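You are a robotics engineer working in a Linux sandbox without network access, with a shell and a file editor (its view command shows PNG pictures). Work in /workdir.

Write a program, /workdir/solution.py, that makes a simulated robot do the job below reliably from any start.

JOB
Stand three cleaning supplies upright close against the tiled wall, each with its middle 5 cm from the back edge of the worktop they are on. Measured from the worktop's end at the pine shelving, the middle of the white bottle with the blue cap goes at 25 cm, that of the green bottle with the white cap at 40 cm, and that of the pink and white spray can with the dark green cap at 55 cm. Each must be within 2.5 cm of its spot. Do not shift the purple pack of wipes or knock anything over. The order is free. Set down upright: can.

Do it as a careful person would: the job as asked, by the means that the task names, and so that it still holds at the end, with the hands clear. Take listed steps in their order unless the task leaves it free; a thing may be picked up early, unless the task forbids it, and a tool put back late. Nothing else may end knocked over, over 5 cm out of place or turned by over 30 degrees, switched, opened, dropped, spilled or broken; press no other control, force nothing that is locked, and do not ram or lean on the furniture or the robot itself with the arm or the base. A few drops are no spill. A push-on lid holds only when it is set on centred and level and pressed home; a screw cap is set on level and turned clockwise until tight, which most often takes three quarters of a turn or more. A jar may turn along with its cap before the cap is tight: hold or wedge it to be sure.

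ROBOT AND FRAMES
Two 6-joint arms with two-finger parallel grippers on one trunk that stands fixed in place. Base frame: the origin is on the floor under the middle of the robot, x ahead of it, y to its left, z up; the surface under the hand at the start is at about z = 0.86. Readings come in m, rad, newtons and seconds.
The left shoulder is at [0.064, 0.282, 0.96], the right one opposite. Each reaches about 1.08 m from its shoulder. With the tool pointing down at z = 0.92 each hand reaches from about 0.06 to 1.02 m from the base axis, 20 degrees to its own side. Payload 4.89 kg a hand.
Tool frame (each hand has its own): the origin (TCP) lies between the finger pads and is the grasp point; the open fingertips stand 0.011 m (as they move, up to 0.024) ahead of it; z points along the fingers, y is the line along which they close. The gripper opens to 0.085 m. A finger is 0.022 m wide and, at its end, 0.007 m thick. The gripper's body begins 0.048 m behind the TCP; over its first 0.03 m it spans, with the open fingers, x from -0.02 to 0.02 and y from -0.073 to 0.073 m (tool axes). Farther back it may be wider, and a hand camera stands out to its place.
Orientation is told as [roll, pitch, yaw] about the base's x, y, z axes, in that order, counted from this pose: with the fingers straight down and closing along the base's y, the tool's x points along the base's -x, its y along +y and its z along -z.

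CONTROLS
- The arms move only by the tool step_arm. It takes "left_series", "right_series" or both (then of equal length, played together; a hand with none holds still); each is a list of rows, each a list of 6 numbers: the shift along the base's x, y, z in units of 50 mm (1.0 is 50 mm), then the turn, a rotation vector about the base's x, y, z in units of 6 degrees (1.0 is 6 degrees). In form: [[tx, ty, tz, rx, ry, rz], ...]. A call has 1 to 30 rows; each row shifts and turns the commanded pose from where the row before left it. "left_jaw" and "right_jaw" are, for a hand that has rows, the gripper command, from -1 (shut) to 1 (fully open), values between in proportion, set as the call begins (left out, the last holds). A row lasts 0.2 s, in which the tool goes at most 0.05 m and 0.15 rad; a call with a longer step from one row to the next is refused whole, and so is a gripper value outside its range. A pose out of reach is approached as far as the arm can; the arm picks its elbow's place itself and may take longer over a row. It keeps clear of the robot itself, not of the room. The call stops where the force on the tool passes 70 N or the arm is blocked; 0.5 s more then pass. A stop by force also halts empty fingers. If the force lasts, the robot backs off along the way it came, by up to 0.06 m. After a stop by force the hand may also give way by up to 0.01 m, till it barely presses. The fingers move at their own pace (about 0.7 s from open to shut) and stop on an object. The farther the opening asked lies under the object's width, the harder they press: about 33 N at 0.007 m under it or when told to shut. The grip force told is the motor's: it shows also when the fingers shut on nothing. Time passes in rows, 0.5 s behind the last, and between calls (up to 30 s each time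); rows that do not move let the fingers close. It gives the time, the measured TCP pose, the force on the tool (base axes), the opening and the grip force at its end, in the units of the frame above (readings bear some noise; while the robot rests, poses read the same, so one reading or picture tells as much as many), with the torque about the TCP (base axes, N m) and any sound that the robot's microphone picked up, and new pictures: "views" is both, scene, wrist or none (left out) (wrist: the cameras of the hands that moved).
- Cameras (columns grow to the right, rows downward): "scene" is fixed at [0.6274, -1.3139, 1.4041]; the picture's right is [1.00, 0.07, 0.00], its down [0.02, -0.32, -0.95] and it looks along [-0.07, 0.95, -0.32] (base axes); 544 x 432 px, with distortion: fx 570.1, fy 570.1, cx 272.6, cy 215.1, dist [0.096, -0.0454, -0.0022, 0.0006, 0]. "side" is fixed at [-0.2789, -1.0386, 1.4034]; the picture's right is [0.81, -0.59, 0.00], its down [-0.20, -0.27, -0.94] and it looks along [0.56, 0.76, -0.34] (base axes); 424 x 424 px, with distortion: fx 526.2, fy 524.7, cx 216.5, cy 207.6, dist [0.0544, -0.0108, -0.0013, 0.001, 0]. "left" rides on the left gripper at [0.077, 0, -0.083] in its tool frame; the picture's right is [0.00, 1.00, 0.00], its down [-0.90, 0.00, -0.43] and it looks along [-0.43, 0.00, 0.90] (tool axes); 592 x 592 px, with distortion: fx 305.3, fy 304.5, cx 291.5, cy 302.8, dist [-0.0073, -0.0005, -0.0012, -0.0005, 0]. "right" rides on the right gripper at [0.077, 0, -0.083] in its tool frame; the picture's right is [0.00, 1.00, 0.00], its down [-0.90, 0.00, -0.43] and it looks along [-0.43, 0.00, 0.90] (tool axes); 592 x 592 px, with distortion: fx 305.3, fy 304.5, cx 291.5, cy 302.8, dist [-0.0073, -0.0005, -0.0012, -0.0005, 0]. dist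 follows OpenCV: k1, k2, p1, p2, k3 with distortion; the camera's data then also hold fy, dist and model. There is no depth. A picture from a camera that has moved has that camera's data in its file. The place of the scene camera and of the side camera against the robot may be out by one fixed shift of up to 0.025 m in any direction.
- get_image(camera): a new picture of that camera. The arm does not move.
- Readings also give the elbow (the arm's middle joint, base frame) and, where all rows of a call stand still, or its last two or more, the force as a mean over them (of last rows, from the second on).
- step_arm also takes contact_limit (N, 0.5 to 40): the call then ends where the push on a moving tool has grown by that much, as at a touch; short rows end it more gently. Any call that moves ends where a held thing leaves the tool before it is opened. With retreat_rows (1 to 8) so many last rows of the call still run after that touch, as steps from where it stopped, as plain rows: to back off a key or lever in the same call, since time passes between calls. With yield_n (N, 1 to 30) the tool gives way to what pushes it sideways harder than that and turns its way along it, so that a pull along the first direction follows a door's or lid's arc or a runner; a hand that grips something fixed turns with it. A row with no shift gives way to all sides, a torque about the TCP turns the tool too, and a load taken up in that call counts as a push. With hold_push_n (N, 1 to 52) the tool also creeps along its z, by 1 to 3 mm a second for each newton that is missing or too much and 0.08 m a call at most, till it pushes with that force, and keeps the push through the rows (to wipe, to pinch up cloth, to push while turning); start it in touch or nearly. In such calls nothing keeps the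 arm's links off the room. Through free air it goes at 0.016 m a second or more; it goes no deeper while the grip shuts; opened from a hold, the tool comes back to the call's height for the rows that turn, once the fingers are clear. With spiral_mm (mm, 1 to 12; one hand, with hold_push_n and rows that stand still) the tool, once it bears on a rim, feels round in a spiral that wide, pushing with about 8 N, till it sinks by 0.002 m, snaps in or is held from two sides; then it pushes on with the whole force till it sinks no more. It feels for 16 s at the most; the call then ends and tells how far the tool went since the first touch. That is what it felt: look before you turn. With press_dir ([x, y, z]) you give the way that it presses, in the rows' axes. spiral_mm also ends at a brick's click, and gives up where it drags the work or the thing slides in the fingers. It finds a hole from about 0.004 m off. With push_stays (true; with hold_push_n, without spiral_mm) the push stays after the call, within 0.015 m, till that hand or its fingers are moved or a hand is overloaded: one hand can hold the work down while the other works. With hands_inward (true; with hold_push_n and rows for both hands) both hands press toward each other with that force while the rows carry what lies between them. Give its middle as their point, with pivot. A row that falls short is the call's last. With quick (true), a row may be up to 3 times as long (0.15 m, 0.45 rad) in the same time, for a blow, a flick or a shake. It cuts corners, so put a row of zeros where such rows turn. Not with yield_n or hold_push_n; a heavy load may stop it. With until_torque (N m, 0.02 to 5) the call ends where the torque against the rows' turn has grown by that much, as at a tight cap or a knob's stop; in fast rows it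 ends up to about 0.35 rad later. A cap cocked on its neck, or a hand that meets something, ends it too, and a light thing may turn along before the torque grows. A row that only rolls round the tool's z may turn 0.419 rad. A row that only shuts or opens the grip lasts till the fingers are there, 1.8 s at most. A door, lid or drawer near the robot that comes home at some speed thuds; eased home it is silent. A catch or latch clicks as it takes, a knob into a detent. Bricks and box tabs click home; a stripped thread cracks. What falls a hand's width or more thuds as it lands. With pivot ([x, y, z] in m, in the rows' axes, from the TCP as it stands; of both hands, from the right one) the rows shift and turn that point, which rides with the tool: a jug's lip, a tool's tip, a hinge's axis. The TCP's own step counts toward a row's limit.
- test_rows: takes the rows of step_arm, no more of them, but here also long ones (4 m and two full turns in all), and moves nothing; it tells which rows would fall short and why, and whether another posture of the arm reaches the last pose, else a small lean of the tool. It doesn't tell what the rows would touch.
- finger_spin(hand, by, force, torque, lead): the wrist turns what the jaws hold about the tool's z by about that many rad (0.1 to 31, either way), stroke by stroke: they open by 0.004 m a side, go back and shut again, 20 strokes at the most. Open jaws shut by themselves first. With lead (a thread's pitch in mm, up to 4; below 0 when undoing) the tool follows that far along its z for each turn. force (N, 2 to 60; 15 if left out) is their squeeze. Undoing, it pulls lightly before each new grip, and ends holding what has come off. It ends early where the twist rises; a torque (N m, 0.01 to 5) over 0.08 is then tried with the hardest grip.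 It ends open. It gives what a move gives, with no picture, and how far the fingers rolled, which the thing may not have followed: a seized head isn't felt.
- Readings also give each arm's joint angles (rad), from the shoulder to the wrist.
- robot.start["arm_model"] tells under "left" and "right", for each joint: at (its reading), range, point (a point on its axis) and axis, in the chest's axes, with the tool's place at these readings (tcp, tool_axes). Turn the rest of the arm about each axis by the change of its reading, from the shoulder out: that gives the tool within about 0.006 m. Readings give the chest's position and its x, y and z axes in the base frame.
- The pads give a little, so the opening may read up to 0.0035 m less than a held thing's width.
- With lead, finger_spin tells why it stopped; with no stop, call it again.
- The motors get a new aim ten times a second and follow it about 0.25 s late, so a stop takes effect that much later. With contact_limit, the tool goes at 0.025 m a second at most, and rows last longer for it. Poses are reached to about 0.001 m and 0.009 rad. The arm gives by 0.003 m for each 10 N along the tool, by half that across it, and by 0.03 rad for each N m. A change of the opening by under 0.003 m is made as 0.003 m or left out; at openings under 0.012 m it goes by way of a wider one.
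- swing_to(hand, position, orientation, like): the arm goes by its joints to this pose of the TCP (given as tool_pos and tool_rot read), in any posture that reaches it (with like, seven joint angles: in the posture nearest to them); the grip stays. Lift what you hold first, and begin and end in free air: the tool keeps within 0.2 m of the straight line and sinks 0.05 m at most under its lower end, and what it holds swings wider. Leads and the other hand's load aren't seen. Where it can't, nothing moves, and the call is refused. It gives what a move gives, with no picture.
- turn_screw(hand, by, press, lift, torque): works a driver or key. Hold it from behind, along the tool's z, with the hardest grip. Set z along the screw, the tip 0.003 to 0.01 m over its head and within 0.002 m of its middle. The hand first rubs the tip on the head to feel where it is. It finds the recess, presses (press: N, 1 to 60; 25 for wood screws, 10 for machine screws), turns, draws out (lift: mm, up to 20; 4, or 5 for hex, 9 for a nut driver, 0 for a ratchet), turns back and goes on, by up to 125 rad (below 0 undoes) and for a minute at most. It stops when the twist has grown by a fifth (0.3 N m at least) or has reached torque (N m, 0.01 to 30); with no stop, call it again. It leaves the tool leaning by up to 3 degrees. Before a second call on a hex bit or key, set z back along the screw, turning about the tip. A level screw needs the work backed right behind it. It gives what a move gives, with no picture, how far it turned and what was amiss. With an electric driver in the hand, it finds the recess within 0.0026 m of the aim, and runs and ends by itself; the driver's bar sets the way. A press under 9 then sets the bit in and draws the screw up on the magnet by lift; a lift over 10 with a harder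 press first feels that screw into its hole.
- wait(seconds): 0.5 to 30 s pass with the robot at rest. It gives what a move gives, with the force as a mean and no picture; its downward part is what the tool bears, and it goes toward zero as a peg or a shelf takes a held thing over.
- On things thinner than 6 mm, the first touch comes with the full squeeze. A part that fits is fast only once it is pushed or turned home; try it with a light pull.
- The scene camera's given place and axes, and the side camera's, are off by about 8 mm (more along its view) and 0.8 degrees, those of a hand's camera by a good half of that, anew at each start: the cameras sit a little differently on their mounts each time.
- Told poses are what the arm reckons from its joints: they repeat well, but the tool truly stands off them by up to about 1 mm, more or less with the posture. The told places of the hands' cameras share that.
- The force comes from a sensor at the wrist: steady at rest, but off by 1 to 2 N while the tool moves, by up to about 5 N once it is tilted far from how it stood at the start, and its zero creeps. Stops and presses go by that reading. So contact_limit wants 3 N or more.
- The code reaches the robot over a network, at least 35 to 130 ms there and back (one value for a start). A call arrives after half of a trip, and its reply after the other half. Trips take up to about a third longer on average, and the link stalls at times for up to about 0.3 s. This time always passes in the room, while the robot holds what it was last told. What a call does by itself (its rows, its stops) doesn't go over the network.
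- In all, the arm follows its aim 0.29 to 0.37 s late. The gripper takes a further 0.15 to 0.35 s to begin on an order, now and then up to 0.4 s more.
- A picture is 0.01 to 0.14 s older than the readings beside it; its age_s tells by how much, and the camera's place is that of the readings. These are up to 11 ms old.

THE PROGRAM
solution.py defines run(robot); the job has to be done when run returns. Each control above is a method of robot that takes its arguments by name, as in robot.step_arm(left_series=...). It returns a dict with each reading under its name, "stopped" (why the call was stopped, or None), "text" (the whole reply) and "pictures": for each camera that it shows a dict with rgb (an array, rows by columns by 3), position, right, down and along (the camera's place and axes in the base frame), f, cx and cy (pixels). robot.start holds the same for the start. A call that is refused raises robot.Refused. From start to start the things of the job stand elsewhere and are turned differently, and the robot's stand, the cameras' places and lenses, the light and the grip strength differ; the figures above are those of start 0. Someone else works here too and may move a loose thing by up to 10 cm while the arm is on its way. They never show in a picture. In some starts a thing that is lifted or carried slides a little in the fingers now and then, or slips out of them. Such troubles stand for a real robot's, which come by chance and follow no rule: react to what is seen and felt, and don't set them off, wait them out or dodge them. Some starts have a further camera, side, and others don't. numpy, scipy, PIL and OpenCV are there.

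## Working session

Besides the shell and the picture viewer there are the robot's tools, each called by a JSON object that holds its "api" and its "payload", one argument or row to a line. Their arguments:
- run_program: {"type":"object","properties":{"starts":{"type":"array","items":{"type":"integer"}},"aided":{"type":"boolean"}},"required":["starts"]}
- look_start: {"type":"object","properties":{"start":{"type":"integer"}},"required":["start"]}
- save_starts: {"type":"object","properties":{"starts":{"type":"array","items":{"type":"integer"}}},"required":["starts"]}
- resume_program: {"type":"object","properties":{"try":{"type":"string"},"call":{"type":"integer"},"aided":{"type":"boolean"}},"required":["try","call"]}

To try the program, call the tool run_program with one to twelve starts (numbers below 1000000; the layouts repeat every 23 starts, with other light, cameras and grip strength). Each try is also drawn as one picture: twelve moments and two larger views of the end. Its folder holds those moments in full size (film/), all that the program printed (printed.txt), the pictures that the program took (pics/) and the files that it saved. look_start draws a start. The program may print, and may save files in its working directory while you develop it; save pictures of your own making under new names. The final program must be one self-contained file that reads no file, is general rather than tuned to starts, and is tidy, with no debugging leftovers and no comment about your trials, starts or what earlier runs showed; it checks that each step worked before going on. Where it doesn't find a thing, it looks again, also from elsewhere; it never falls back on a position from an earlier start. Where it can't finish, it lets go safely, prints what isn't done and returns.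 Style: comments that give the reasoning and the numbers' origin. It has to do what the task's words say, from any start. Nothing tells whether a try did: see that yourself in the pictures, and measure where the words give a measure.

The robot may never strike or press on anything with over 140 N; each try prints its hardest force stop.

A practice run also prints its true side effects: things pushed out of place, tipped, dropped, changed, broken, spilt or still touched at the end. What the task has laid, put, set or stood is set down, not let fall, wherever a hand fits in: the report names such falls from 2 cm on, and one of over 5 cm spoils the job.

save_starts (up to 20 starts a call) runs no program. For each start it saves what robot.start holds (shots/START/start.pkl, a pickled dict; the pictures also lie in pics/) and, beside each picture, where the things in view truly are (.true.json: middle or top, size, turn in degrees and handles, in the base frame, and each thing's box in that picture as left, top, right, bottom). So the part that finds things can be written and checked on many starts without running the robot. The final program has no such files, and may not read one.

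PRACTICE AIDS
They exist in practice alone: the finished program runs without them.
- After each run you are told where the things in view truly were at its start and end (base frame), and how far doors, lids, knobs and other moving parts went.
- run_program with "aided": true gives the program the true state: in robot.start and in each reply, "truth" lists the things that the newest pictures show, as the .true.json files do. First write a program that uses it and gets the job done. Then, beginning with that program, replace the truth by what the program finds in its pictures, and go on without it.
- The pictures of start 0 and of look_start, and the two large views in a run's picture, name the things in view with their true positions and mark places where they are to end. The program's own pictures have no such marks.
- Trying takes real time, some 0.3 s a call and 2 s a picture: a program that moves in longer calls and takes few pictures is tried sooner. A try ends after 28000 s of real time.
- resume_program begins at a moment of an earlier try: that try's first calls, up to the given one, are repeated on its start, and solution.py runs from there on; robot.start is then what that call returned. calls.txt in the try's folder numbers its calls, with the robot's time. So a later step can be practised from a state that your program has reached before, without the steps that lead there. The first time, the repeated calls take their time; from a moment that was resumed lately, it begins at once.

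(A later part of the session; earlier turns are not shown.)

{"api": "run_program", "payload": {
  "starts": [92,94,97,98,105,106,109,111,113,114]
}}

```text
start 92: the program ran to its end; ended at 451 s after 216 calls; force stops 0; side effects: cream cleaner tipped; cream cleaner was dropped, not set down; picture: runs/013_start92/film.png
truly, at the start (base frame, m): cream cleaner middle [0.537, 0.163, 0.963], turned 0.0 degrees; kitchen unit worktop top [0.591, -0.253, 0.86], turned -90.0 degrees; washing-up liquid middle [0.321, 0.037, 0.972], turned 0.0 degrees; air freshener can middle [0.447, -0.073, 0.957], turned 23.0 degrees; pack of floor wipes middle [0.311, -0.351, 0.886], turned 109.0 degrees; cream cleaner flip lid middle [0.537, 0.163, 1.07], turned to -0.0 degrees (shut 0.0, open 150.0); lid middle [0.447, -0.073, 1.05], turned 23.0 degrees; wooden scrubbing brush middle [0.54, 0.23, 0.907], turned 0.0 degrees; sponge middle [0.53, -0.22, 0.876]; towel roll middle [0.616, 0.48, 1.051]; vinegar mister button middle [0.703, 0.37, 0.981], slid to -0.0 (shut 0.0, open 0.004); vinegar mister cap middle [0.703, 0.37, 0.978], turned -70.0 degrees; sign slider middle [0.592, 0.523, 1.278], slid to 0.0 (shut 0.0, open 0.058); water mister button middle [0.734, 0.321, 0.981], slid to -0.0 (shut 0.0, open 0.004); water mister cap middle [0.734, 0.321, 0.978], turned -70.0 degrees; nail brush middle [0.615, -0.03, 0.877], turned 88.0 degrees
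truly, at the end (base frame, m): cream cleaner middle [0.338, -0.029, 0.899], turned 101.0 degrees; kitchen unit worktop top [0.591, -0.253, 0.86], turned -90.0 degrees; washing-up liquid middle [0.938, -0.005, 0.973], turned 0.0 degrees; air freshener can middle [0.935, -0.156, 0.957], turned -7.0 degrees; pack of floor wipes middle [0.311, -0.351, 0.886], turned 109.0 degrees; sesame jar middle [0.582, 0.518, 1.544], turned -90.0 degrees; sign slider middle [0.592, 0.523, 1.278], slid to 0.0 (shut 0.0, open 0.058); dishwasher sign middle [0.621, 0.528, 1.278], turned 0.0 degrees
truly, parts that move: cream cleaner flip lid turns from 0 (shut) to 150 (open) degrees: -0 at the start, -0 to 0.2 on the way, -0 at the end; vinegar mister button slides from 0 (shut) to 4 (open) mm: -0 at the start, -0 to -0 on the way, -0 at the end; sign slider slides from 0 (shut) to 58 (open) mm: 0 at the start, 0 to 0 on the way, 0 at the end; water mister button slides from 0 (shut) to 4 (open) mm: -0 at the start, -0 to -0 on the way, -0 at the end; soap mister button slides from 0 (shut) to 4 (open) mm: -0 at the start, -0 to -0 on the way, -0 at the end
room 0.993 0.394 -0.3
green r h120 t55 w0 yaw 0 op85 ->[0.05 0.4 ] 
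white r h140 t55 w0 yaw 0 op85 ->[0.05 0.25] 
  slid h168 b10 t55
  slid h190 b11 t56
  slid h194 b54 t47
  slid h206 b45 t34
white r h100 t90 w1 yaw 7 op85 ->[0.64 0.46] lying
The white bottle needs another try: it is not where it was.
white r h100 t90 w1 yaw 7 op85 ->[0.64 0.46] lying
The white bottle needs another try: it is not where it was.
white r h100 t90 w1 yaw 7 op85 ->[0.64 0.46] lying
The white bottle needs another try: it is not where it was.
white r h100 t78 w1 yaw 11 op85 ->[0.64 0.38] lying
The white bottle needs another try: it is not where it was.
white r h100 t90 w1 yaw 7 op85 ->[0.64 0.46] lying
The white bottle needs another try: it is not where it was.
white r h100 t90 w1 yaw 7 op85 ->[0.64 0.46] lying
The white bottle needs another try: it is not where it was.
spray r h135 t56 w0 yaw 0 op85 ->[0.05 0.55] 
Not done: the white bottle lies on its side.
Done: the green bottle stands 1 mm from its spot.
Done: the spray can stands 3 mm from its spot.
clock 451 real 639 pics 83

start 94: the program ran to its end; ended at 251 s after 121 calls; force stops 0; side effects: none; picture: runs/013_start94/film.png
truly, at the start (base frame, m): cream cleaner middle [0.241, 0.177, 0.963], turned 0.0 degrees; kitchen unit worktop top [0.591, -0.253, 0.86], turned -90.0 degrees; washing-up liquid middle [0.459, 0.005, 0.972], turned 0.0 degrees; air freshener can middle [0.428, 0.12, 0.957], turned 26.0 degrees; pack of floor wipes middle [0.279, -0.126, 0.886], turned -98.0 degrees; lid middle [0.428, 0.12, 1.05], turned 26.0 degrees; towel roll middle [0.616, 0.48, 1.051]; sign slider middle [0.592, 0.523, 1.278], slid to 0.0 (shut 0.0, open 0.058); cream cleaner flip lid middle [0.241, 0.177, 1.07], turned to -0.0 degrees (shut 0.0, open 150.0); wooden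 scrubbing brush middle [0.54, 0.23, 0.907], turned 0.0 degrees; dishwasher sign middle [0.621, 0.528, 1.278], turned 0.0 degrees; vinegar mister button middle [0.703, 0.37, 0.981], slid to -0.0 (shut 0.0, open 0.004); vinegar mister cap middle [0.703, 0.37, 0.978], turned -70.0 degrees; water mister button middle [0.734, 0.321, 0.981], slid to -0.0 (shut 0.0, open 0.004); water mister cap middle [0.734, 0.321, 0.978], turned -70.0 degrees; sponge middle [0.53, -0.22, 0.876]
truly, at the end (base frame, m): cream cleaner middle [0.939, 0.146, 0.963], turned -159.0 degrees; kitchen unit worktop top [0.591, -0.253, 0.86], turned -90.0 degrees; washing-up liquid middle [0.939, -0.007, 0.973], turned -2.0 degrees; air freshener can middle [0.935, -0.154, 0.957], turned -21.0 degrees; pack of floor wipes middle [0.279, -0.126, 0.886], turned -98.0 degrees; sesame jar middle [0.582, 0.518, 1.544], turned -90.0 degrees; sign slider middle [0.592, 0.523, 1.278], slid to 0.0 (shut 0.0, open 0.058); dishwasher sign middle [0.621, 0.528, 1.278], turned 0.0 degrees; semolina jar middle [0.562, 0.648, 1.539], turned -92.0 degrees
truly, parts that move: sign slider slides from 0 (shut) to 58 (open) mm: 0 at the start, 0 to 0 on the way, 0 at the end; cream cleaner flip lid turns from 0 (shut) to 150 (open) degrees: -0 at the start, -0 to -0 on the way, -0 at the end; vinegar mister button slides from 0 (shut) to 4 (open) mm: -0 at the start, -0 to -0 on the way, -0 at the end; water mister button slides from 0 (shut) to 4 (open) mm: -0 at the start, -0 to -0 on the way, -0 at the end; soap mister button slides from 0 (shut) to 4 (open) mm: -0 at the start, -0 to -0 on the way, -0 at the end; top kitchen unit drawer slides from 0 (shut) to 655 (open) mm: 0 at the start, 0 to 0 on the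 way, 0 at the end; second kitchen unit drawer slides from 0 (shut) to 655 (open) mm: 0 at the start, 0 to 0 on the way, 0 at the end
room 0.992 0.394 -0.1
green r h120 t55 w0 yaw 0 op85 ->[0.05 0.4 ] 
spray r h135 t56 w0 yaw 20 op85 ->[0.05 0.55] 
  slid h156 b9 t56
white r h140 t55 w0 yaw 178 op85 ->[0.05 0.25] 
Done: the white bottle stands 1 mm from its spot.
Done: the green bottle stands 2 mm from its spot.
Done: the spray can stands 3 mm from its spot.
clock 251 real 422 pics 50

start 97: the program ran to its end; ended at 243 s after 118 calls; force stops 0; side effects: none; picture: runs/013_start97/film.png
truly, at the start (base frame, m): cream cleaner middle [0.463, 0.246, 0.963], turned 0.0 degrees; kitchen unit worktop top [0.591, -0.203, 0.86], turned -90.0 degrees; washing-up liquid middle [0.293, 0.178, 0.972], turned 0.0 degrees; air freshener can middle [0.228, -0.119, 0.957], turned 71.0 degrees; pack of floor wipes middle [0.337, -0.414, 0.886], turned -171.0 degrees; cream cleaner flip lid middle [0.463, 0.246, 1.07], turned to -0.0 degrees (shut 0.0, open 150.0); sponge middle [0.53, -0.17, 0.876]; steel scourer middle [0.64, -0.23, 0.877]; vinegar bowl middle [0.55, -0.34, 0.894], turned 0.0 degrees; wooden scrubbing brush middle [0.54, 0.28, 0.907], turned 0.0 degrees; towel roll middle [0.616, 0.53, 1.051]; lid middle [0.228, -0.119, 1.05], turned 71.0 degrees; sign slider middle [0.592, 0.573, 1.278], slid to 0.0 (shut 0.0, open 0.058); nail brush middle [0.615, 0.02, 0.877], turned 88.0 degrees; vinegar mister button middle [0.703, 0.42, 0.981], slid to -0.0 (shut 0.0, open 0.004); vinegar mister cap middle [0.703, 0.42, 0.978], turned -70.0 degrees
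truly, at the end (base frame, m): cream cleaner middle [0.936, 0.195, 0.963], turned 3.0 degrees; kitchen unit worktop top [0.591, -0.203, 0.86], turned -90.0 degrees; washing-up liquid middle [0.938, 0.044, 0.973], turned -16.0 degrees; air freshener can middle [0.938, -0.106, 0.957], turned 60.0 degrees; pack of floor wipes middle [0.337, -0.414, 0.886], turned -171.0 degrees; sesame jar middle [0.582, 0.568, 1.544], turned -90.0 degrees; sign slider middle [0.592, 0.573, 1.278], slid to 0.0 (shut 0.0, open 0.058)
truly, parts that move: cream cleaner flip lid turns from 0 (shut) to 150 (open) degrees: -0 at the start, -0 to -0 on the way, -0 at the end; sign slider slides from 0 (shut) to 58 (open) mm: 0 at the start, 0 to 0 on the way, 0 at the end; vinegar mister button slides from 0 (shut) to 4 (open) mm: -0 at the start, -0 to -0 on the way, -0 at the end; water mister button slides from 0 (shut) to 4 (open) mm: -0 at the start, -0 to -0 on the way, -0 at the end; soap mister button slides from 0 (shut) to 4 (open) mm: -0 at the start, -0 to -0 on the way, -0 at the end
room 0.991 0.445 -0.0
spray r h138 t49 w0 yaw -20 op85 ->[0.05 0.55] 
green r h120 t55 w0 yaw 19 op85 ->[0.05 0.4 ] 
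white l h160 t38 w0 yaw -2 op85 ->[0.05 0.25] 
Done: the white bottle stands 4 mm from its spot.
Done: the green bottle stands 2 mm from its spot.
Done: the spray can stands 2 mm from its spot.
clock 243 real 401 pics 49

start 98: the program ran to its end; ended at 243 s after 119 calls; force stops 0; side effects: none; picture: runs/013_start98/film.png
truly, at the start (base frame, m): cream cleaner middle [0.277, 0.185, 0.963], turned 0.0 degrees; kitchen unit worktop top [0.591, -0.253, 0.86], turned -90.0 degrees; washing-up liquid middle [0.554, 0.154, 0.972], turned 0.0 degrees; air freshener can middle [0.424, -0.192, 0.957], turned -64.0 degrees; pack of floor wipes middle [0.332, -0.516, 0.886], turned -168.0 degrees; lid middle [0.424, -0.192, 1.05], turned -64.0 degrees; cream cleaner flip lid middle [0.277, 0.185, 1.07], turned to -0.0 degrees (shut 0.0, open 150.0); sponge middle [0.53, -0.22, 0.876]; wooden scrubbing brush middle [0.54, 0.23, 0.907], turned 0.0 degrees; steel scourer middle [0.64, -0.28, 0.877]; water mister button middle [0.734, 0.321, 0.981], slid to -0.0 (shut 0.0, open 0.004); water mister cap middle [0.734, 0.321, 0.978], turned -70.0 degrees; towel roll middle [0.616, 0.48, 1.051]; vinegar mister button middle [0.703, 0.37, 0.981], slid to -0.0 (shut 0.0, open 0.004); vinegar bowl middle [0.55, -0.39, 0.894], turned 0.0 degrees; vinegar mister cap middle [0.703, 0.37, 0.978], turned -70.0 degrees
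truly, at the end (base frame, m): cream cleaner middle [0.934, 0.143, 0.963], turned -150.0 degrees; kitchen unit worktop top [0.591, -0.253, 0.86], turned -90.0 degrees; washing-up liquid middle [0.937, -0.005, 0.972], turned -1.0 degrees; air freshener can middle [0.937, -0.155, 0.957], turned -74.0 degrees; pack of floor wipes middle [0.332, -0.516, 0.886], turned -168.0 degrees; sesame jar middle [0.582, 0.518, 1.544], turned -90.0 degrees; sign slider middle [0.592, 0.523, 1.278], slid to 0.0 (shut 0.0, open 0.058); dishwasher sign middle [0.621, 0.528, 1.278], turned 0.0 degrees; sesame jar lid middle [0.582, 0.518, 1.683], turned to -0.0 degrees (shut 0.0, open 150.0)
truly, parts that move: cream cleaner flip lid turns from 0 (shut) to 150 (open) degrees: -0 at the start, -0 to -0 on the way, -0 at the end; water mister button slides from 0 (shut) to 4 (open) mm: -0 at the start, -0 to -0 on the way, -0 at the end; vinegar mister button slides from 0 (shut) to 4 (open) mm: -0 at the start, -0 to -0 on the way, -0 at the end; sign slider slides from 0 (shut) to 58 (open) mm: 0 at the start, 0 to 0 on the way, 0 at the end; soap mister button slides from 0 (shut) to 4 (open) mm: -0 at the start, -0 to -0 on the way, -0 at the end; sesame jar lid turns from 0 (shut) to 150 (open) degrees: -0 at the start, -0 to -0 on the way, -0 at the end
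room 0.991 0.395 0.0
green r h125 t47 w0 yaw 1 op85 ->[0.05 0.4 ] 
spray r h138 t49 w0 yaw -20 op85 ->[0.05 0.55] 
white r h140 t55 w0 yaw 180 op85 ->[0.05 0.25] 
  slid h140 b17 t56
Done: the white bottle stands 7 mm from its spot.
Done: the green bottle stands 3 mm from its spot.
Done: the spray can stands 3 mm from its spot.
clock 242 real 408 pics 49

start 105: the program ran to its end; ended at 526 s after 250 calls; force stops 0; side effects: none; picture: runs/013_start105/film.png
truly, at the start (base frame, m): cream cleaner middle [0.528, 0.534, 0.963], turned 0.0 degrees; kitchen unit worktop top [0.591, -0.053, 0.86], turned -90.0 degrees; washing-up liquid middle [0.272, 0.446, 0.972], turned 0.0 degrees; air freshener can middle [0.263, 0.097, 0.957], turned -17.0 degrees; pack of floor wipes middle [0.321, -0.152, 0.886], turned 141.0 degrees; cream cleaner flip lid middle [0.528, 0.534, 1.07], turned to -0.0 degrees (shut 0.0, open 150.0); lid middle [0.263, 0.097, 1.05], turned -17.0 degrees; sign slider middle [0.592, 0.723, 1.278], slid to 0.0 (shut 0.0, open 0.058); dishwasher sign middle [0.621, 0.728, 1.278], turned 0.0 degrees; towel roll middle [0.616, 0.68, 1.051]; sponge middle [0.53, -0.02, 0.876]; spray arm middle [0.545, 0.18, 0.868], turned 84.0 degrees; nail brush middle [0.615, 0.17, 0.877], turned 88.0 degrees; steel scourer middle [0.64, -0.08, 0.877]; wooden scrubbing brush middle [0.54, 0.43, 0.907], turned 0.0 degrees; vinegar mister button middle [0.703, 0.57, 0.981], slid to -0.0 (shut 0.0, open 0.004)
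truly, at the end (base frame, m): cream cleaner middle [0.941, 0.342, 0.963], turned -83.0 degrees; kitchen unit worktop top [0.591, -0.053, 0.86], turned -90.0 degrees; washing-up liquid middle [0.937, 0.192, 0.972], turned 132.0 degrees; air freshener can middle [0.937, 0.042, 0.957], turned -44.0 degrees; pack of floor wipes middle [0.321, -0.152, 0.886], turned 141.0 degrees
truly, parts that move: cream cleaner flip lid turns from 0 (shut) to 150 (open) degrees: -0 at the start, -0 to 0.2 on the way, -0 at the end; sign slider slides from 0 (shut) to 58 (open) mm: 0 at the start, 0 to 0 on the way, 0 at the end; vinegar mister button slides from 0 (shut) to 4 (open) mm: -0 at the start, -0 to -0 on the way, -0 at the end; water mister button slides from 0 (shut) to 4 (open) mm: -0 at the start, -0 to -0 on the way, -0 at the end; soap mister button slides from 0 (shut) to 4 (open) mm: -0 at the start, -0 to -0 on the way, -0 at the end; top kitchen unit drawer slides from 0 (shut) to 655 (open) mm: 0 at the start, 0 to 0 on the way, 0 at the end; second kitchen unit drawer slides from 0 (shut) to 655 (open) mm: 0 at the start, 0 to 0 on the way, 0 at the end
room 0.992 0.593 -0.1
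spray l h135 t56 w0 yaw 20 op85 ->[0.05 0.55] 
green l h125 t47 w0 yaw 152 op85 ->[0.05 0.4 ] 
The green bottle needs another try: it is turned otherwise than it seemed from afar.
green l h120 t55 w1 yaw 92 op85 ->[0.05 0.4 ] 
The green bottle needs another try: it is turned otherwise than it seemed from afar.
white l h145 t47 w1 yaw 86 op85 ->[0.05 0.25] 
  slid h171 b5 t47
  stop t=207 stopped in row 4 (left hand): the held thing left the tool; the comman
  slid h194 b6 t47
  slid h215 b9 t49
green l h125 t47 w0 yaw 157 op85 ->[0.05 0.4 ] 
The green bottle needs another try: it is turned otherwise than it seemed from afar.
green l h120 t55 w1 yaw 88 op85 ->[0.05 0.4 ] 
  stop t=340 stopped in row 8 (left hand): the held thing left the tool; the comman
The green bottle needs another try: it slipped out of the fingers.
green r h100 t52 w1 yaw 168 op85 ->[0.64 0.61] lying
  stop t=408 stopped in row 7 (right hand): the force on the tool changed by as muc
  slid h92 b22 t52
  slid h92 b29 t47
  slid h93 b29 t43
  slid h102 b27 t35
  slid h101 b30 t28
green l h100 t58 w1 yaw 88 op85 ->[0.05 0.4 ] 
Done: the white bottle stands 2 mm from its spot.
Done: the green bottle stands 3 mm from its spot.
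Done: the spray can stands 3 mm from its spot.
clock 526 real 745 pics 98

start 106: the program ran to its end; ended at 252 s after 127 calls; force stops 0; side effects: none; picture: runs/013_start106/film.png
truly, at the start (base frame, m): cream cleaner middle [0.491, 0.11, 0.963], turned 0.0 degrees; kitchen unit worktop top [0.591, -0.303, 0.86], turned -90.0 degrees; washing-up liquid middle [0.257, 0.195, 0.972], turned 0.0 degrees; air freshener can middle [0.46, 0.194, 0.957], turned 126.0 degrees; pack of floor wipes middle [0.273, -0.44, 0.886], turned 78.0 degrees; lid middle [0.46, 0.194, 1.05], turned 126.0 degrees; cream cleaner flip lid middle [0.491, 0.11, 1.07], turned to -0.0 degrees (shut 0.0, open 150.0); sponge middle [0.53, -0.27, 0.876]; nail brush middle [0.615, -0.08, 0.877], turned 88.0 degrees; spray arm middle [0.545, -0.07, 0.868], turned 84.0 degrees; steel scourer middle [0.64, -0.33, 0.877]; sign slider middle [0.592, 0.473, 1.278], slid to 0.0 (shut 0.0, open 0.058); wooden scrubbing brush middle [0.54, 0.18, 0.907], turned 0.0 degrees; towel roll middle [0.616, 0.43, 1.051]; dishwasher sign middle [0.621, 0.478, 1.278], turned 0.0 degrees; vinegar bowl middle [0.55, -0.44, 0.894], turned 0.0 degrees
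truly, at the end (base frame, m): cream cleaner middle [0.936, 0.095, 0.963], turned 21.0 degrees; kitchen unit worktop top [0.591, -0.303, 0.86], turned -90.0 degrees; washing-up liquid middle [0.938, -0.055, 0.973], turned -91.0 degrees; air freshener can middle [0.933, -0.202, 0.957], turned 136.0 degrees; pack of floor wipes middle [0.273, -0.44, 0.886], turned 78.0 degrees; sesame jar middle [0.582, 0.468, 1.544], turned -90.0 degrees; sign slider middle [0.592, 0.473, 1.278], slid to 0.0 (shut 0.0, open 0.058); dishwasher sign middle [0.621, 0.478, 1.278], turned 0.0 degrees
truly, parts that move: cream cleaner flip lid turns from 0 (shut) to 150 (open) degrees: -0 at the start, -0 to -0 on the way, -0 at the end; sign slider slides from 0 (shut) to 58 (open) mm: 0 at the start, 0 to 0 on the way, 0 at the end; water mister button slides from 0 (shut) to 4 (open) mm: -0 at the start, -0 to -0 on the way, -0 at the end; vinegar mister button slides from 0 (shut) to 4 (open) mm: -0 at the start, -0 to -0 on the way, -0 at the end; soap mister button slides from 0 (shut) to 4 (open) mm: -0 at the start, -0 to -0 on the way, -0 at the end; buckwheat jar clip turns from 0 (shut) to 80 (open) degrees: -0 at the start, -0 to -0 on the way, -0 at the end; top kitchen unit drawer slides from 0 (shut) to 655 (open) mm: 0 at the start, 0 to 0 on the way, 0 at the end; tub light button slides from 0 (shut) to 2 (open) mm: -0 at the start, -0 to -0 on the way, -0 at the end
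room 0.991 0.344 0.0
green r h120 t55 w1 yaw 91 op85 ->[0.05 0.4 ] 
spray r h135 t56 w0 yaw -40 op85 ->[0.05 0.55] 
  slid h142 b13 t51
  stop t=147 stopped in row 5 (right hand): the force on the tool changed by as muc
  slid h193 b2 t49
white r h140 t55 w0 yaw 0 op85 ->[0.05 0.25] 
Done: the white bottle stands 4 mm from its spot.
Done: the green bottle stands 5 mm from its spot.
Done: the spray can stands 9 mm from its spot.
clock 252 real 432 pics 53

start 109: the program ran to its end; ended at 248 s after 123 calls; force stops 0; side effects: none; picture: runs/013_start109/film.png
truly, at the start (base frame, m): cream cleaner middle [0.232, 0.177, 0.963], turned 0.0 degrees; kitchen unit worktop top [0.591, -0.303, 0.86], turned -90.0 degrees; washing-up liquid middle [0.41, 0.193, 0.972], turned 0.0 degrees; air freshener can middle [0.391, -0.158, 0.957], turned 24.0 degrees; pack of floor wipes middle [0.355, -0.418, 0.886], turned -104.0 degrees; lid middle [0.391, -0.158, 1.05], turned 24.0 degrees; cream cleaner flip lid middle [0.232, 0.177, 1.07], turned to -0.0 degrees (shut 0.0, open 150.0); wooden scrubbing brush middle [0.54, 0.18, 0.907], turned 0.0 degrees; sponge middle [0.53, -0.27, 0.876]; towel roll middle [0.616, 0.43, 1.051]; vinegar mister button middle [0.703, 0.32, 0.981], slid to -0.0 (shut 0.0, open 0.004); vinegar mister cap middle [0.703, 0.32, 0.978], turned -70.0 degrees; nail brush middle [0.615, -0.08, 0.877], turned 88.0 degrees; water mister button middle [0.734, 0.271, 0.981], slid to -0.0 (shut 0.0, open 0.004); water mister cap middle [0.734, 0.271, 0.978], turned -70.0 degrees; spray arm middle [0.545, -0.07, 0.868], turned 84.0 degrees
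truly, at the end (base frame, m): cream cleaner middle [0.932, 0.094, 0.963], turned -170.0 degrees; kitchen unit worktop top [0.591, -0.303, 0.86], turned -90.0 degrees; washing-up liquid middle [0.937, -0.055, 0.972], turned -90.0 degrees; air freshener can middle [0.937, -0.204, 0.957], turned 15.0 degrees; pack of floor wipes middle [0.355, -0.418, 0.886], turned -104.0 degrees; sesame jar middle [0.582, 0.468, 1.544], turned -90.0 degrees; sign slider middle [0.592, 0.473, 1.278], slid to 0.0 (shut 0.0, open 0.058); dishwasher sign middle [0.621, 0.478, 1.278], turned 0.0 degrees; sesame jar lid middle [0.582, 0.468, 1.683], turned to -0.0 degrees (shut 0.0, open 150.0)
truly, parts that move: cream cleaner flip lid turns from 0 (shut) to 150 (open) degrees: -0 at the start, -0 to -0 on the way, -0 at the end; vinegar mister button slides from 0 (shut) to 4 (open) mm: -0 at the start, -0 to -0 on the way, -0 at the end; water mister button slides from 0 (shut) to 4 (open) mm: -0 at the start, -0 to -0 on the way, -0 at the end; sign slider slides from 0 (shut) to 58 (open) mm: 0 at the start, 0 to 0 on the way, 0 at the end; soap mister button slides from 0 (shut) to 4 (open) mm: -0 at the start, -0 to -0 on the way, -0 at the end; sesame jar lid turns from 0 (shut) to 150 (open) degrees: -0 at the start, -0 to -0 on the way, -0 at the end
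room 0.991 0.345 0.0
spray r h135 t56 w0 yaw -20 op85 ->[0.05 0.55] 
green r h120 t55 w1 yaw 90 op85 ->[0.05 0.4 ] 
white r h140 t55 w0 yaw 179 op85 ->[0.05 0.25] 
  slid h143 b18 t56
  slid h140 b10 t55
Done: the white bottle stands 8 mm from its spot.
Done: the green bottle stands 5 mm from its spot.
Done: the spray can stands 2 mm from its spot.
clock 248 real 418 pics 51

start 111: the program ran to its end; ended at 254 s after 122 calls; force stops 0; side effects: none; picture: runs/013_start111/film.png
truly, at the start (base frame, m): cream cleaner middle [0.459, 0.358, 0.963], turned 0.0 degrees; kitchen unit worktop top [0.591, -0.253, 0.86], turned -90.0 degrees; washing-up liquid middle [0.4, 0.296, 0.972], turned 0.0 degrees; air freshener can middle [0.252, 0.131, 0.957], turned 47.0 degrees; pack of floor wipes middle [0.379, -0.138, 0.886], turned -83.0 degrees; cream cleaner flip lid middle [0.459, 0.358, 1.07], turned to -0.0 degrees (shut 0.0, open 150.0); steel scourer middle [0.64, -0.28, 0.877]; water jug middle [0.78, -0.39, 0.965], turned -160.0 degrees; vinegar bowl middle [0.55, -0.39, 0.894], turned 0.0 degrees; sponge middle [0.53, -0.22, 0.876]; sign slider middle [0.592, 0.523, 1.278], slid to 0.0 (shut 0.0, open 0.058); towel roll middle [0.616, 0.48, 1.051]; dishwasher sign middle [0.621, 0.528, 1.278], turned 0.0 degrees; lid middle [0.252, 0.131, 1.05], turned 47.0 degrees; nail brush middle [0.615, -0.03, 0.877], turned 88.0 degrees; wooden scrubbing brush middle [0.54, 0.23, 0.907], turned 0.0 degrees
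truly, at the end (base frame, m): cream cleaner middle [0.937, 0.145, 0.963], turned 23.0 degrees; kitchen unit worktop top [0.591, -0.253, 0.86], turned -90.0 degrees; washing-up liquid middle [0.939, -0.005, 0.972], turned 0.0 degrees; air freshener can middle [0.939, -0.156, 0.957], turned -22.0 degrees; pack of floor wipes middle [0.379, -0.138, 0.886], turned -83.0 degrees; sesame jar middle [0.582, 0.518, 1.544], turned -90.0 degrees; sign slider middle [0.592, 0.523, 1.278], slid to 0.0 (shut 0.0, open 0.058); dishwasher sign middle [0.621, 0.528, 1.278], turned 0.0 degrees
truly, parts that move: cream cleaner flip lid turns from 0 (shut) to 150 (open) degrees: -0 at the start, -0 to -0 on the way, -0 at the end; sign slider slides from 0 (shut) to 58 (open) mm: 0 at the start, 0 to 0 on the way, 0 at the end; water mister button slides from 0 (shut) to 4 (open) mm: -0 at the start, -0 to -0 on the way, -0 at the end; vinegar mister button slides from 0 (shut) to 4 (open) mm: -0 at the start, -0 to -0 on the way, -0 at the end; soap mister button slides from 0 (shut) to 4 (open) mm: -0 at the start, -0 to -0 on the way, -0 at the end
room 0.991 0.395 0.1
spray r h135 t56 w0 yaw 40 op85 ->[0.05 0.55] 
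green r h125 t47 w0 yaw 0 op85 ->[0.05 0.4 ] 
white r h140 t55 w0 yaw -3 op85 ->[0.05 0.25] 
Done: the white bottle stands 3 mm from its spot.
Done: the green bottle stands 3 mm from its spot.
Done: the spray can stands 2 mm from its spot.
clock 254 real 417 pics 51

start 113: the program ran to its end; ended at 236 s after 118 calls; force stops 0; side effects: none; picture: runs/013_start113/film.png
truly, at the start (base frame, m): cream cleaner middle [0.425, 0.03, 0.963], turned 0.0 degrees; kitchen unit worktop top [0.591, -0.303, 0.86], turned -90.0 degrees; washing-up liquid middle [0.274, -0.331, 0.972], turned 0.0 degrees; air freshener can middle [0.406, -0.175, 0.957], turned -132.0 degrees; pack of floor wipes middle [0.296, -0.562, 0.886], turned 173.0 degrees; cream cleaner flip lid middle [0.425, 0.03, 1.07], turned to -0.0 degrees (shut 0.0, open 150.0); lid middle [0.406, -0.175, 1.05], turned -132.0 degrees; sponge middle [0.53, -0.27, 0.876]; wooden scrubbing brush middle [0.54, 0.18, 0.907], turned 0.0 degrees; vinegar bowl middle [0.55, -0.44, 0.894], turned 0.0 degrees; steel scourer middle [0.64, -0.33, 0.877]; sign slider middle [0.592, 0.473, 1.278], slid to 0.0 (shut 0.0, open 0.058); towel roll middle [0.616, 0.43, 1.051]; vinegar mister cap middle [0.703, 0.32, 0.978], turned -70.0 degrees; water mister button middle [0.734, 0.271, 0.981], slid to -0.0 (shut 0.0, open 0.004); water mister cap middle [0.734, 0.271, 0.978], turned -70.0 degrees
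truly, at the end (base frame, m): cream cleaner middle [0.937, 0.094, 0.963], turned 17.0 degrees; kitchen unit worktop top [0.591, -0.303, 0.86], turned -90.0 degrees; washing-up liquid middle [0.938, -0.054, 0.973], turned 85.0 degrees; air freshener can middle [0.936, -0.204, 0.957], turned -127.0 degrees; pack of floor wipes middle [0.296, -0.562, 0.886], turned 173.0 degrees; sesame jar middle [0.582, 0.468, 1.544], turned -90.0 degrees; sign slider middle [0.592, 0.473, 1.278], slid to 0.0 (shut 0.0, open 0.058); dishwasher sign middle [0.621, 0.478, 1.278], turned 0.0 degrees
truly, parts that move: cream cleaner flip lid turns from 0 (shut) to 150 (open) degrees: -0 at the start, -0 to -0 on the way, -0 at the end; sign slider slides from 0 (shut) to 58 (open) mm: 0 at the start, 0 to 0 on the way, 0 at the end; water mister button slides from 0 (shut) to 4 (open) mm: -0 at the start, -0 to -0 on the way, -0 at the end; vinegar mister button slides from 0 (shut) to 4 (open) mm: -0 at the start, -0 to -0 on the way, -0 at the end; soap mister button slides from 0 (shut) to 4 (open) mm: -0 at the start, -0 to -0 on the way, -0 at the end
room 0.992 0.345 -0.0
white r h140 t55 w0 yaw 2 op85 ->[0.05 0.25] 
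spray r h135 t56 w0 yaw -40 op85 ->[0.05 0.55] 
  slid h161 b12 t56
green r h120 t55 w1 yaw -87 op85 ->[0.05 0.4 ] 
Done: the white bottle stands 4 mm from its spot.
Done: the green bottle stands 2 mm from its spot.
Done: the spray can stands 3 mm from its spot.
clock 236 real 394 pics 49

start 114: the program ran to its end; ended at 342 s after 176 calls; force stops 0; side effects: cream cleaner tipped; tablet was pushed out of place; mister was pushed out of place; cream cleaner is still touched; cream cleaner lid is still touched; picture: runs/013_start114/film.png
truly, at the start (base frame, m): cream cleaner middle [0.432, 0.264, 0.963], turned 0.0 degrees; kitchen unit worktop top [0.591, -0.203, 0.86], turned -90.0 degrees; washing-up liquid middle [0.343, 0.149, 0.972], turned 0.0 degrees; air freshener can middle [0.443, -0.015, 0.957], turned 152.0 degrees; pack of floor wipes middle [0.356, -0.375, 0.886], turned 70.0 degrees; cream cleaner flip lid middle [0.432, 0.264, 1.07], turned to -0.0 degrees (shut 0.0, open 150.0); lid middle [0.443, -0.015, 1.05], turned 152.0 degrees; wooden scrubbing brush middle [0.54, 0.28, 0.907], turned 0.0 degrees; towel roll middle [0.616, 0.53, 1.051]; sign slider middle [0.592, 0.573, 1.278], slid to 0.0 (shut 0.0, open 0.058); vinegar mister button middle [0.703, 0.42, 0.981], slid to -0.0 (shut 0.0, open 0.004); vinegar mister cap middle [0.703, 0.42, 0.978], turned -70.0 degrees; sponge middle [0.53, -0.17, 0.876]; dishwasher sign middle [0.621, 0.578, 1.278], turned 0.0 degrees; water mister button middle [0.734, 0.371, 0.981], slid to -0.0 (shut 0.0, open 0.004); water mister cap middle [0.734, 0.371, 0.978], turned -70.0 degrees
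truly, at the end (base frame, m): cream cleaner middle [0.007, -0.006, 0.82], turned -177.0 degrees; kitchen unit worktop top [0.591, -0.203, 0.86], turned -90.0 degrees; washing-up liquid middle [0.938, 0.047, 0.973], turned 10.0 degrees; air freshener can middle [0.937, -0.104, 0.957], turned 132.0 degrees; pack of floor wipes middle [0.356, -0.375, 0.886], turned 70.0 degrees; sesame jar middle [0.582, 0.568, 1.544], turned -90.0 degrees; sign slider middle [0.592, 0.573, 1.278], slid to 0.0 (shut 0.0, open 0.058)
truly, parts that move: cream cleaner flip lid turns from 0 (shut) to 150 (open) degrees: -0 at the start, -0 to 0.2 on the way, 0 at the end; sign slider slides from 0 (shut) to 58 (open) mm: 0 at the start, 0 to 0 on the way, 0 at the end; vinegar mister button slides from 0 (shut) to 4 (open) mm: -0 at the start, -0 to -0 on the way, -0 at the end; water mister button slides from 0 (shut) to 4 (open) mm: -0 at the start, -0 to -0 on the way, -0 at the end; soap mister button slides from 0 (shut) to 4 (open) mm: -0 at the start, -0 to -0 on the way, -0 at the end; top kitchen unit drawer slides from 0 (shut) to 655 (open) mm: 0 at the start, 0 to 0 on the way, 0 at the end; second kitchen unit drawer slides from 0 (shut) to 655 (open) mm: 0 at the start, 0 to 0 on the way, 0 at the end
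room 0.992 0.445 0.1
green r h125 t47 w0 yaw 0 op85 ->[0.05 0.4 ] 
spray l h135 t56 w0 yaw 0 op85 ->[0.05 0.55] 
white l h172 t27 w0 yaw -2 op85 ->[0.05 0.25] 
  slid h194 b8 t19
  stop t=193 stopped in row 8 (left hand): the held thing left the tool; the comman
The white bottle needs another try: it slipped out of the fingers.
white l h100 t102 w1 yaw 95 op85 ->[0.64 0.53] lying
  stop t=257 stopped in row 3 (left hand): the force on the tool changed by as much
The white bottle needs another try: it slipped out of the fingers.
white l h100 t52 w1 yaw 90 op85 ->[0.05 0.25] 
  stop t=308 stopped in row 11 (left hand): the held thing left the tool; the comma
The white bottle needs another try: it slipped out of the fingers.
survey views 6 ['white', 'green', 'spray']
Not done: the white bottle lies on its side.
Done: the green bottle stands 2 mm from its spot.
Done: the spray can stands 2 mm from its spot.
clock 342 real 548 pics 69
```

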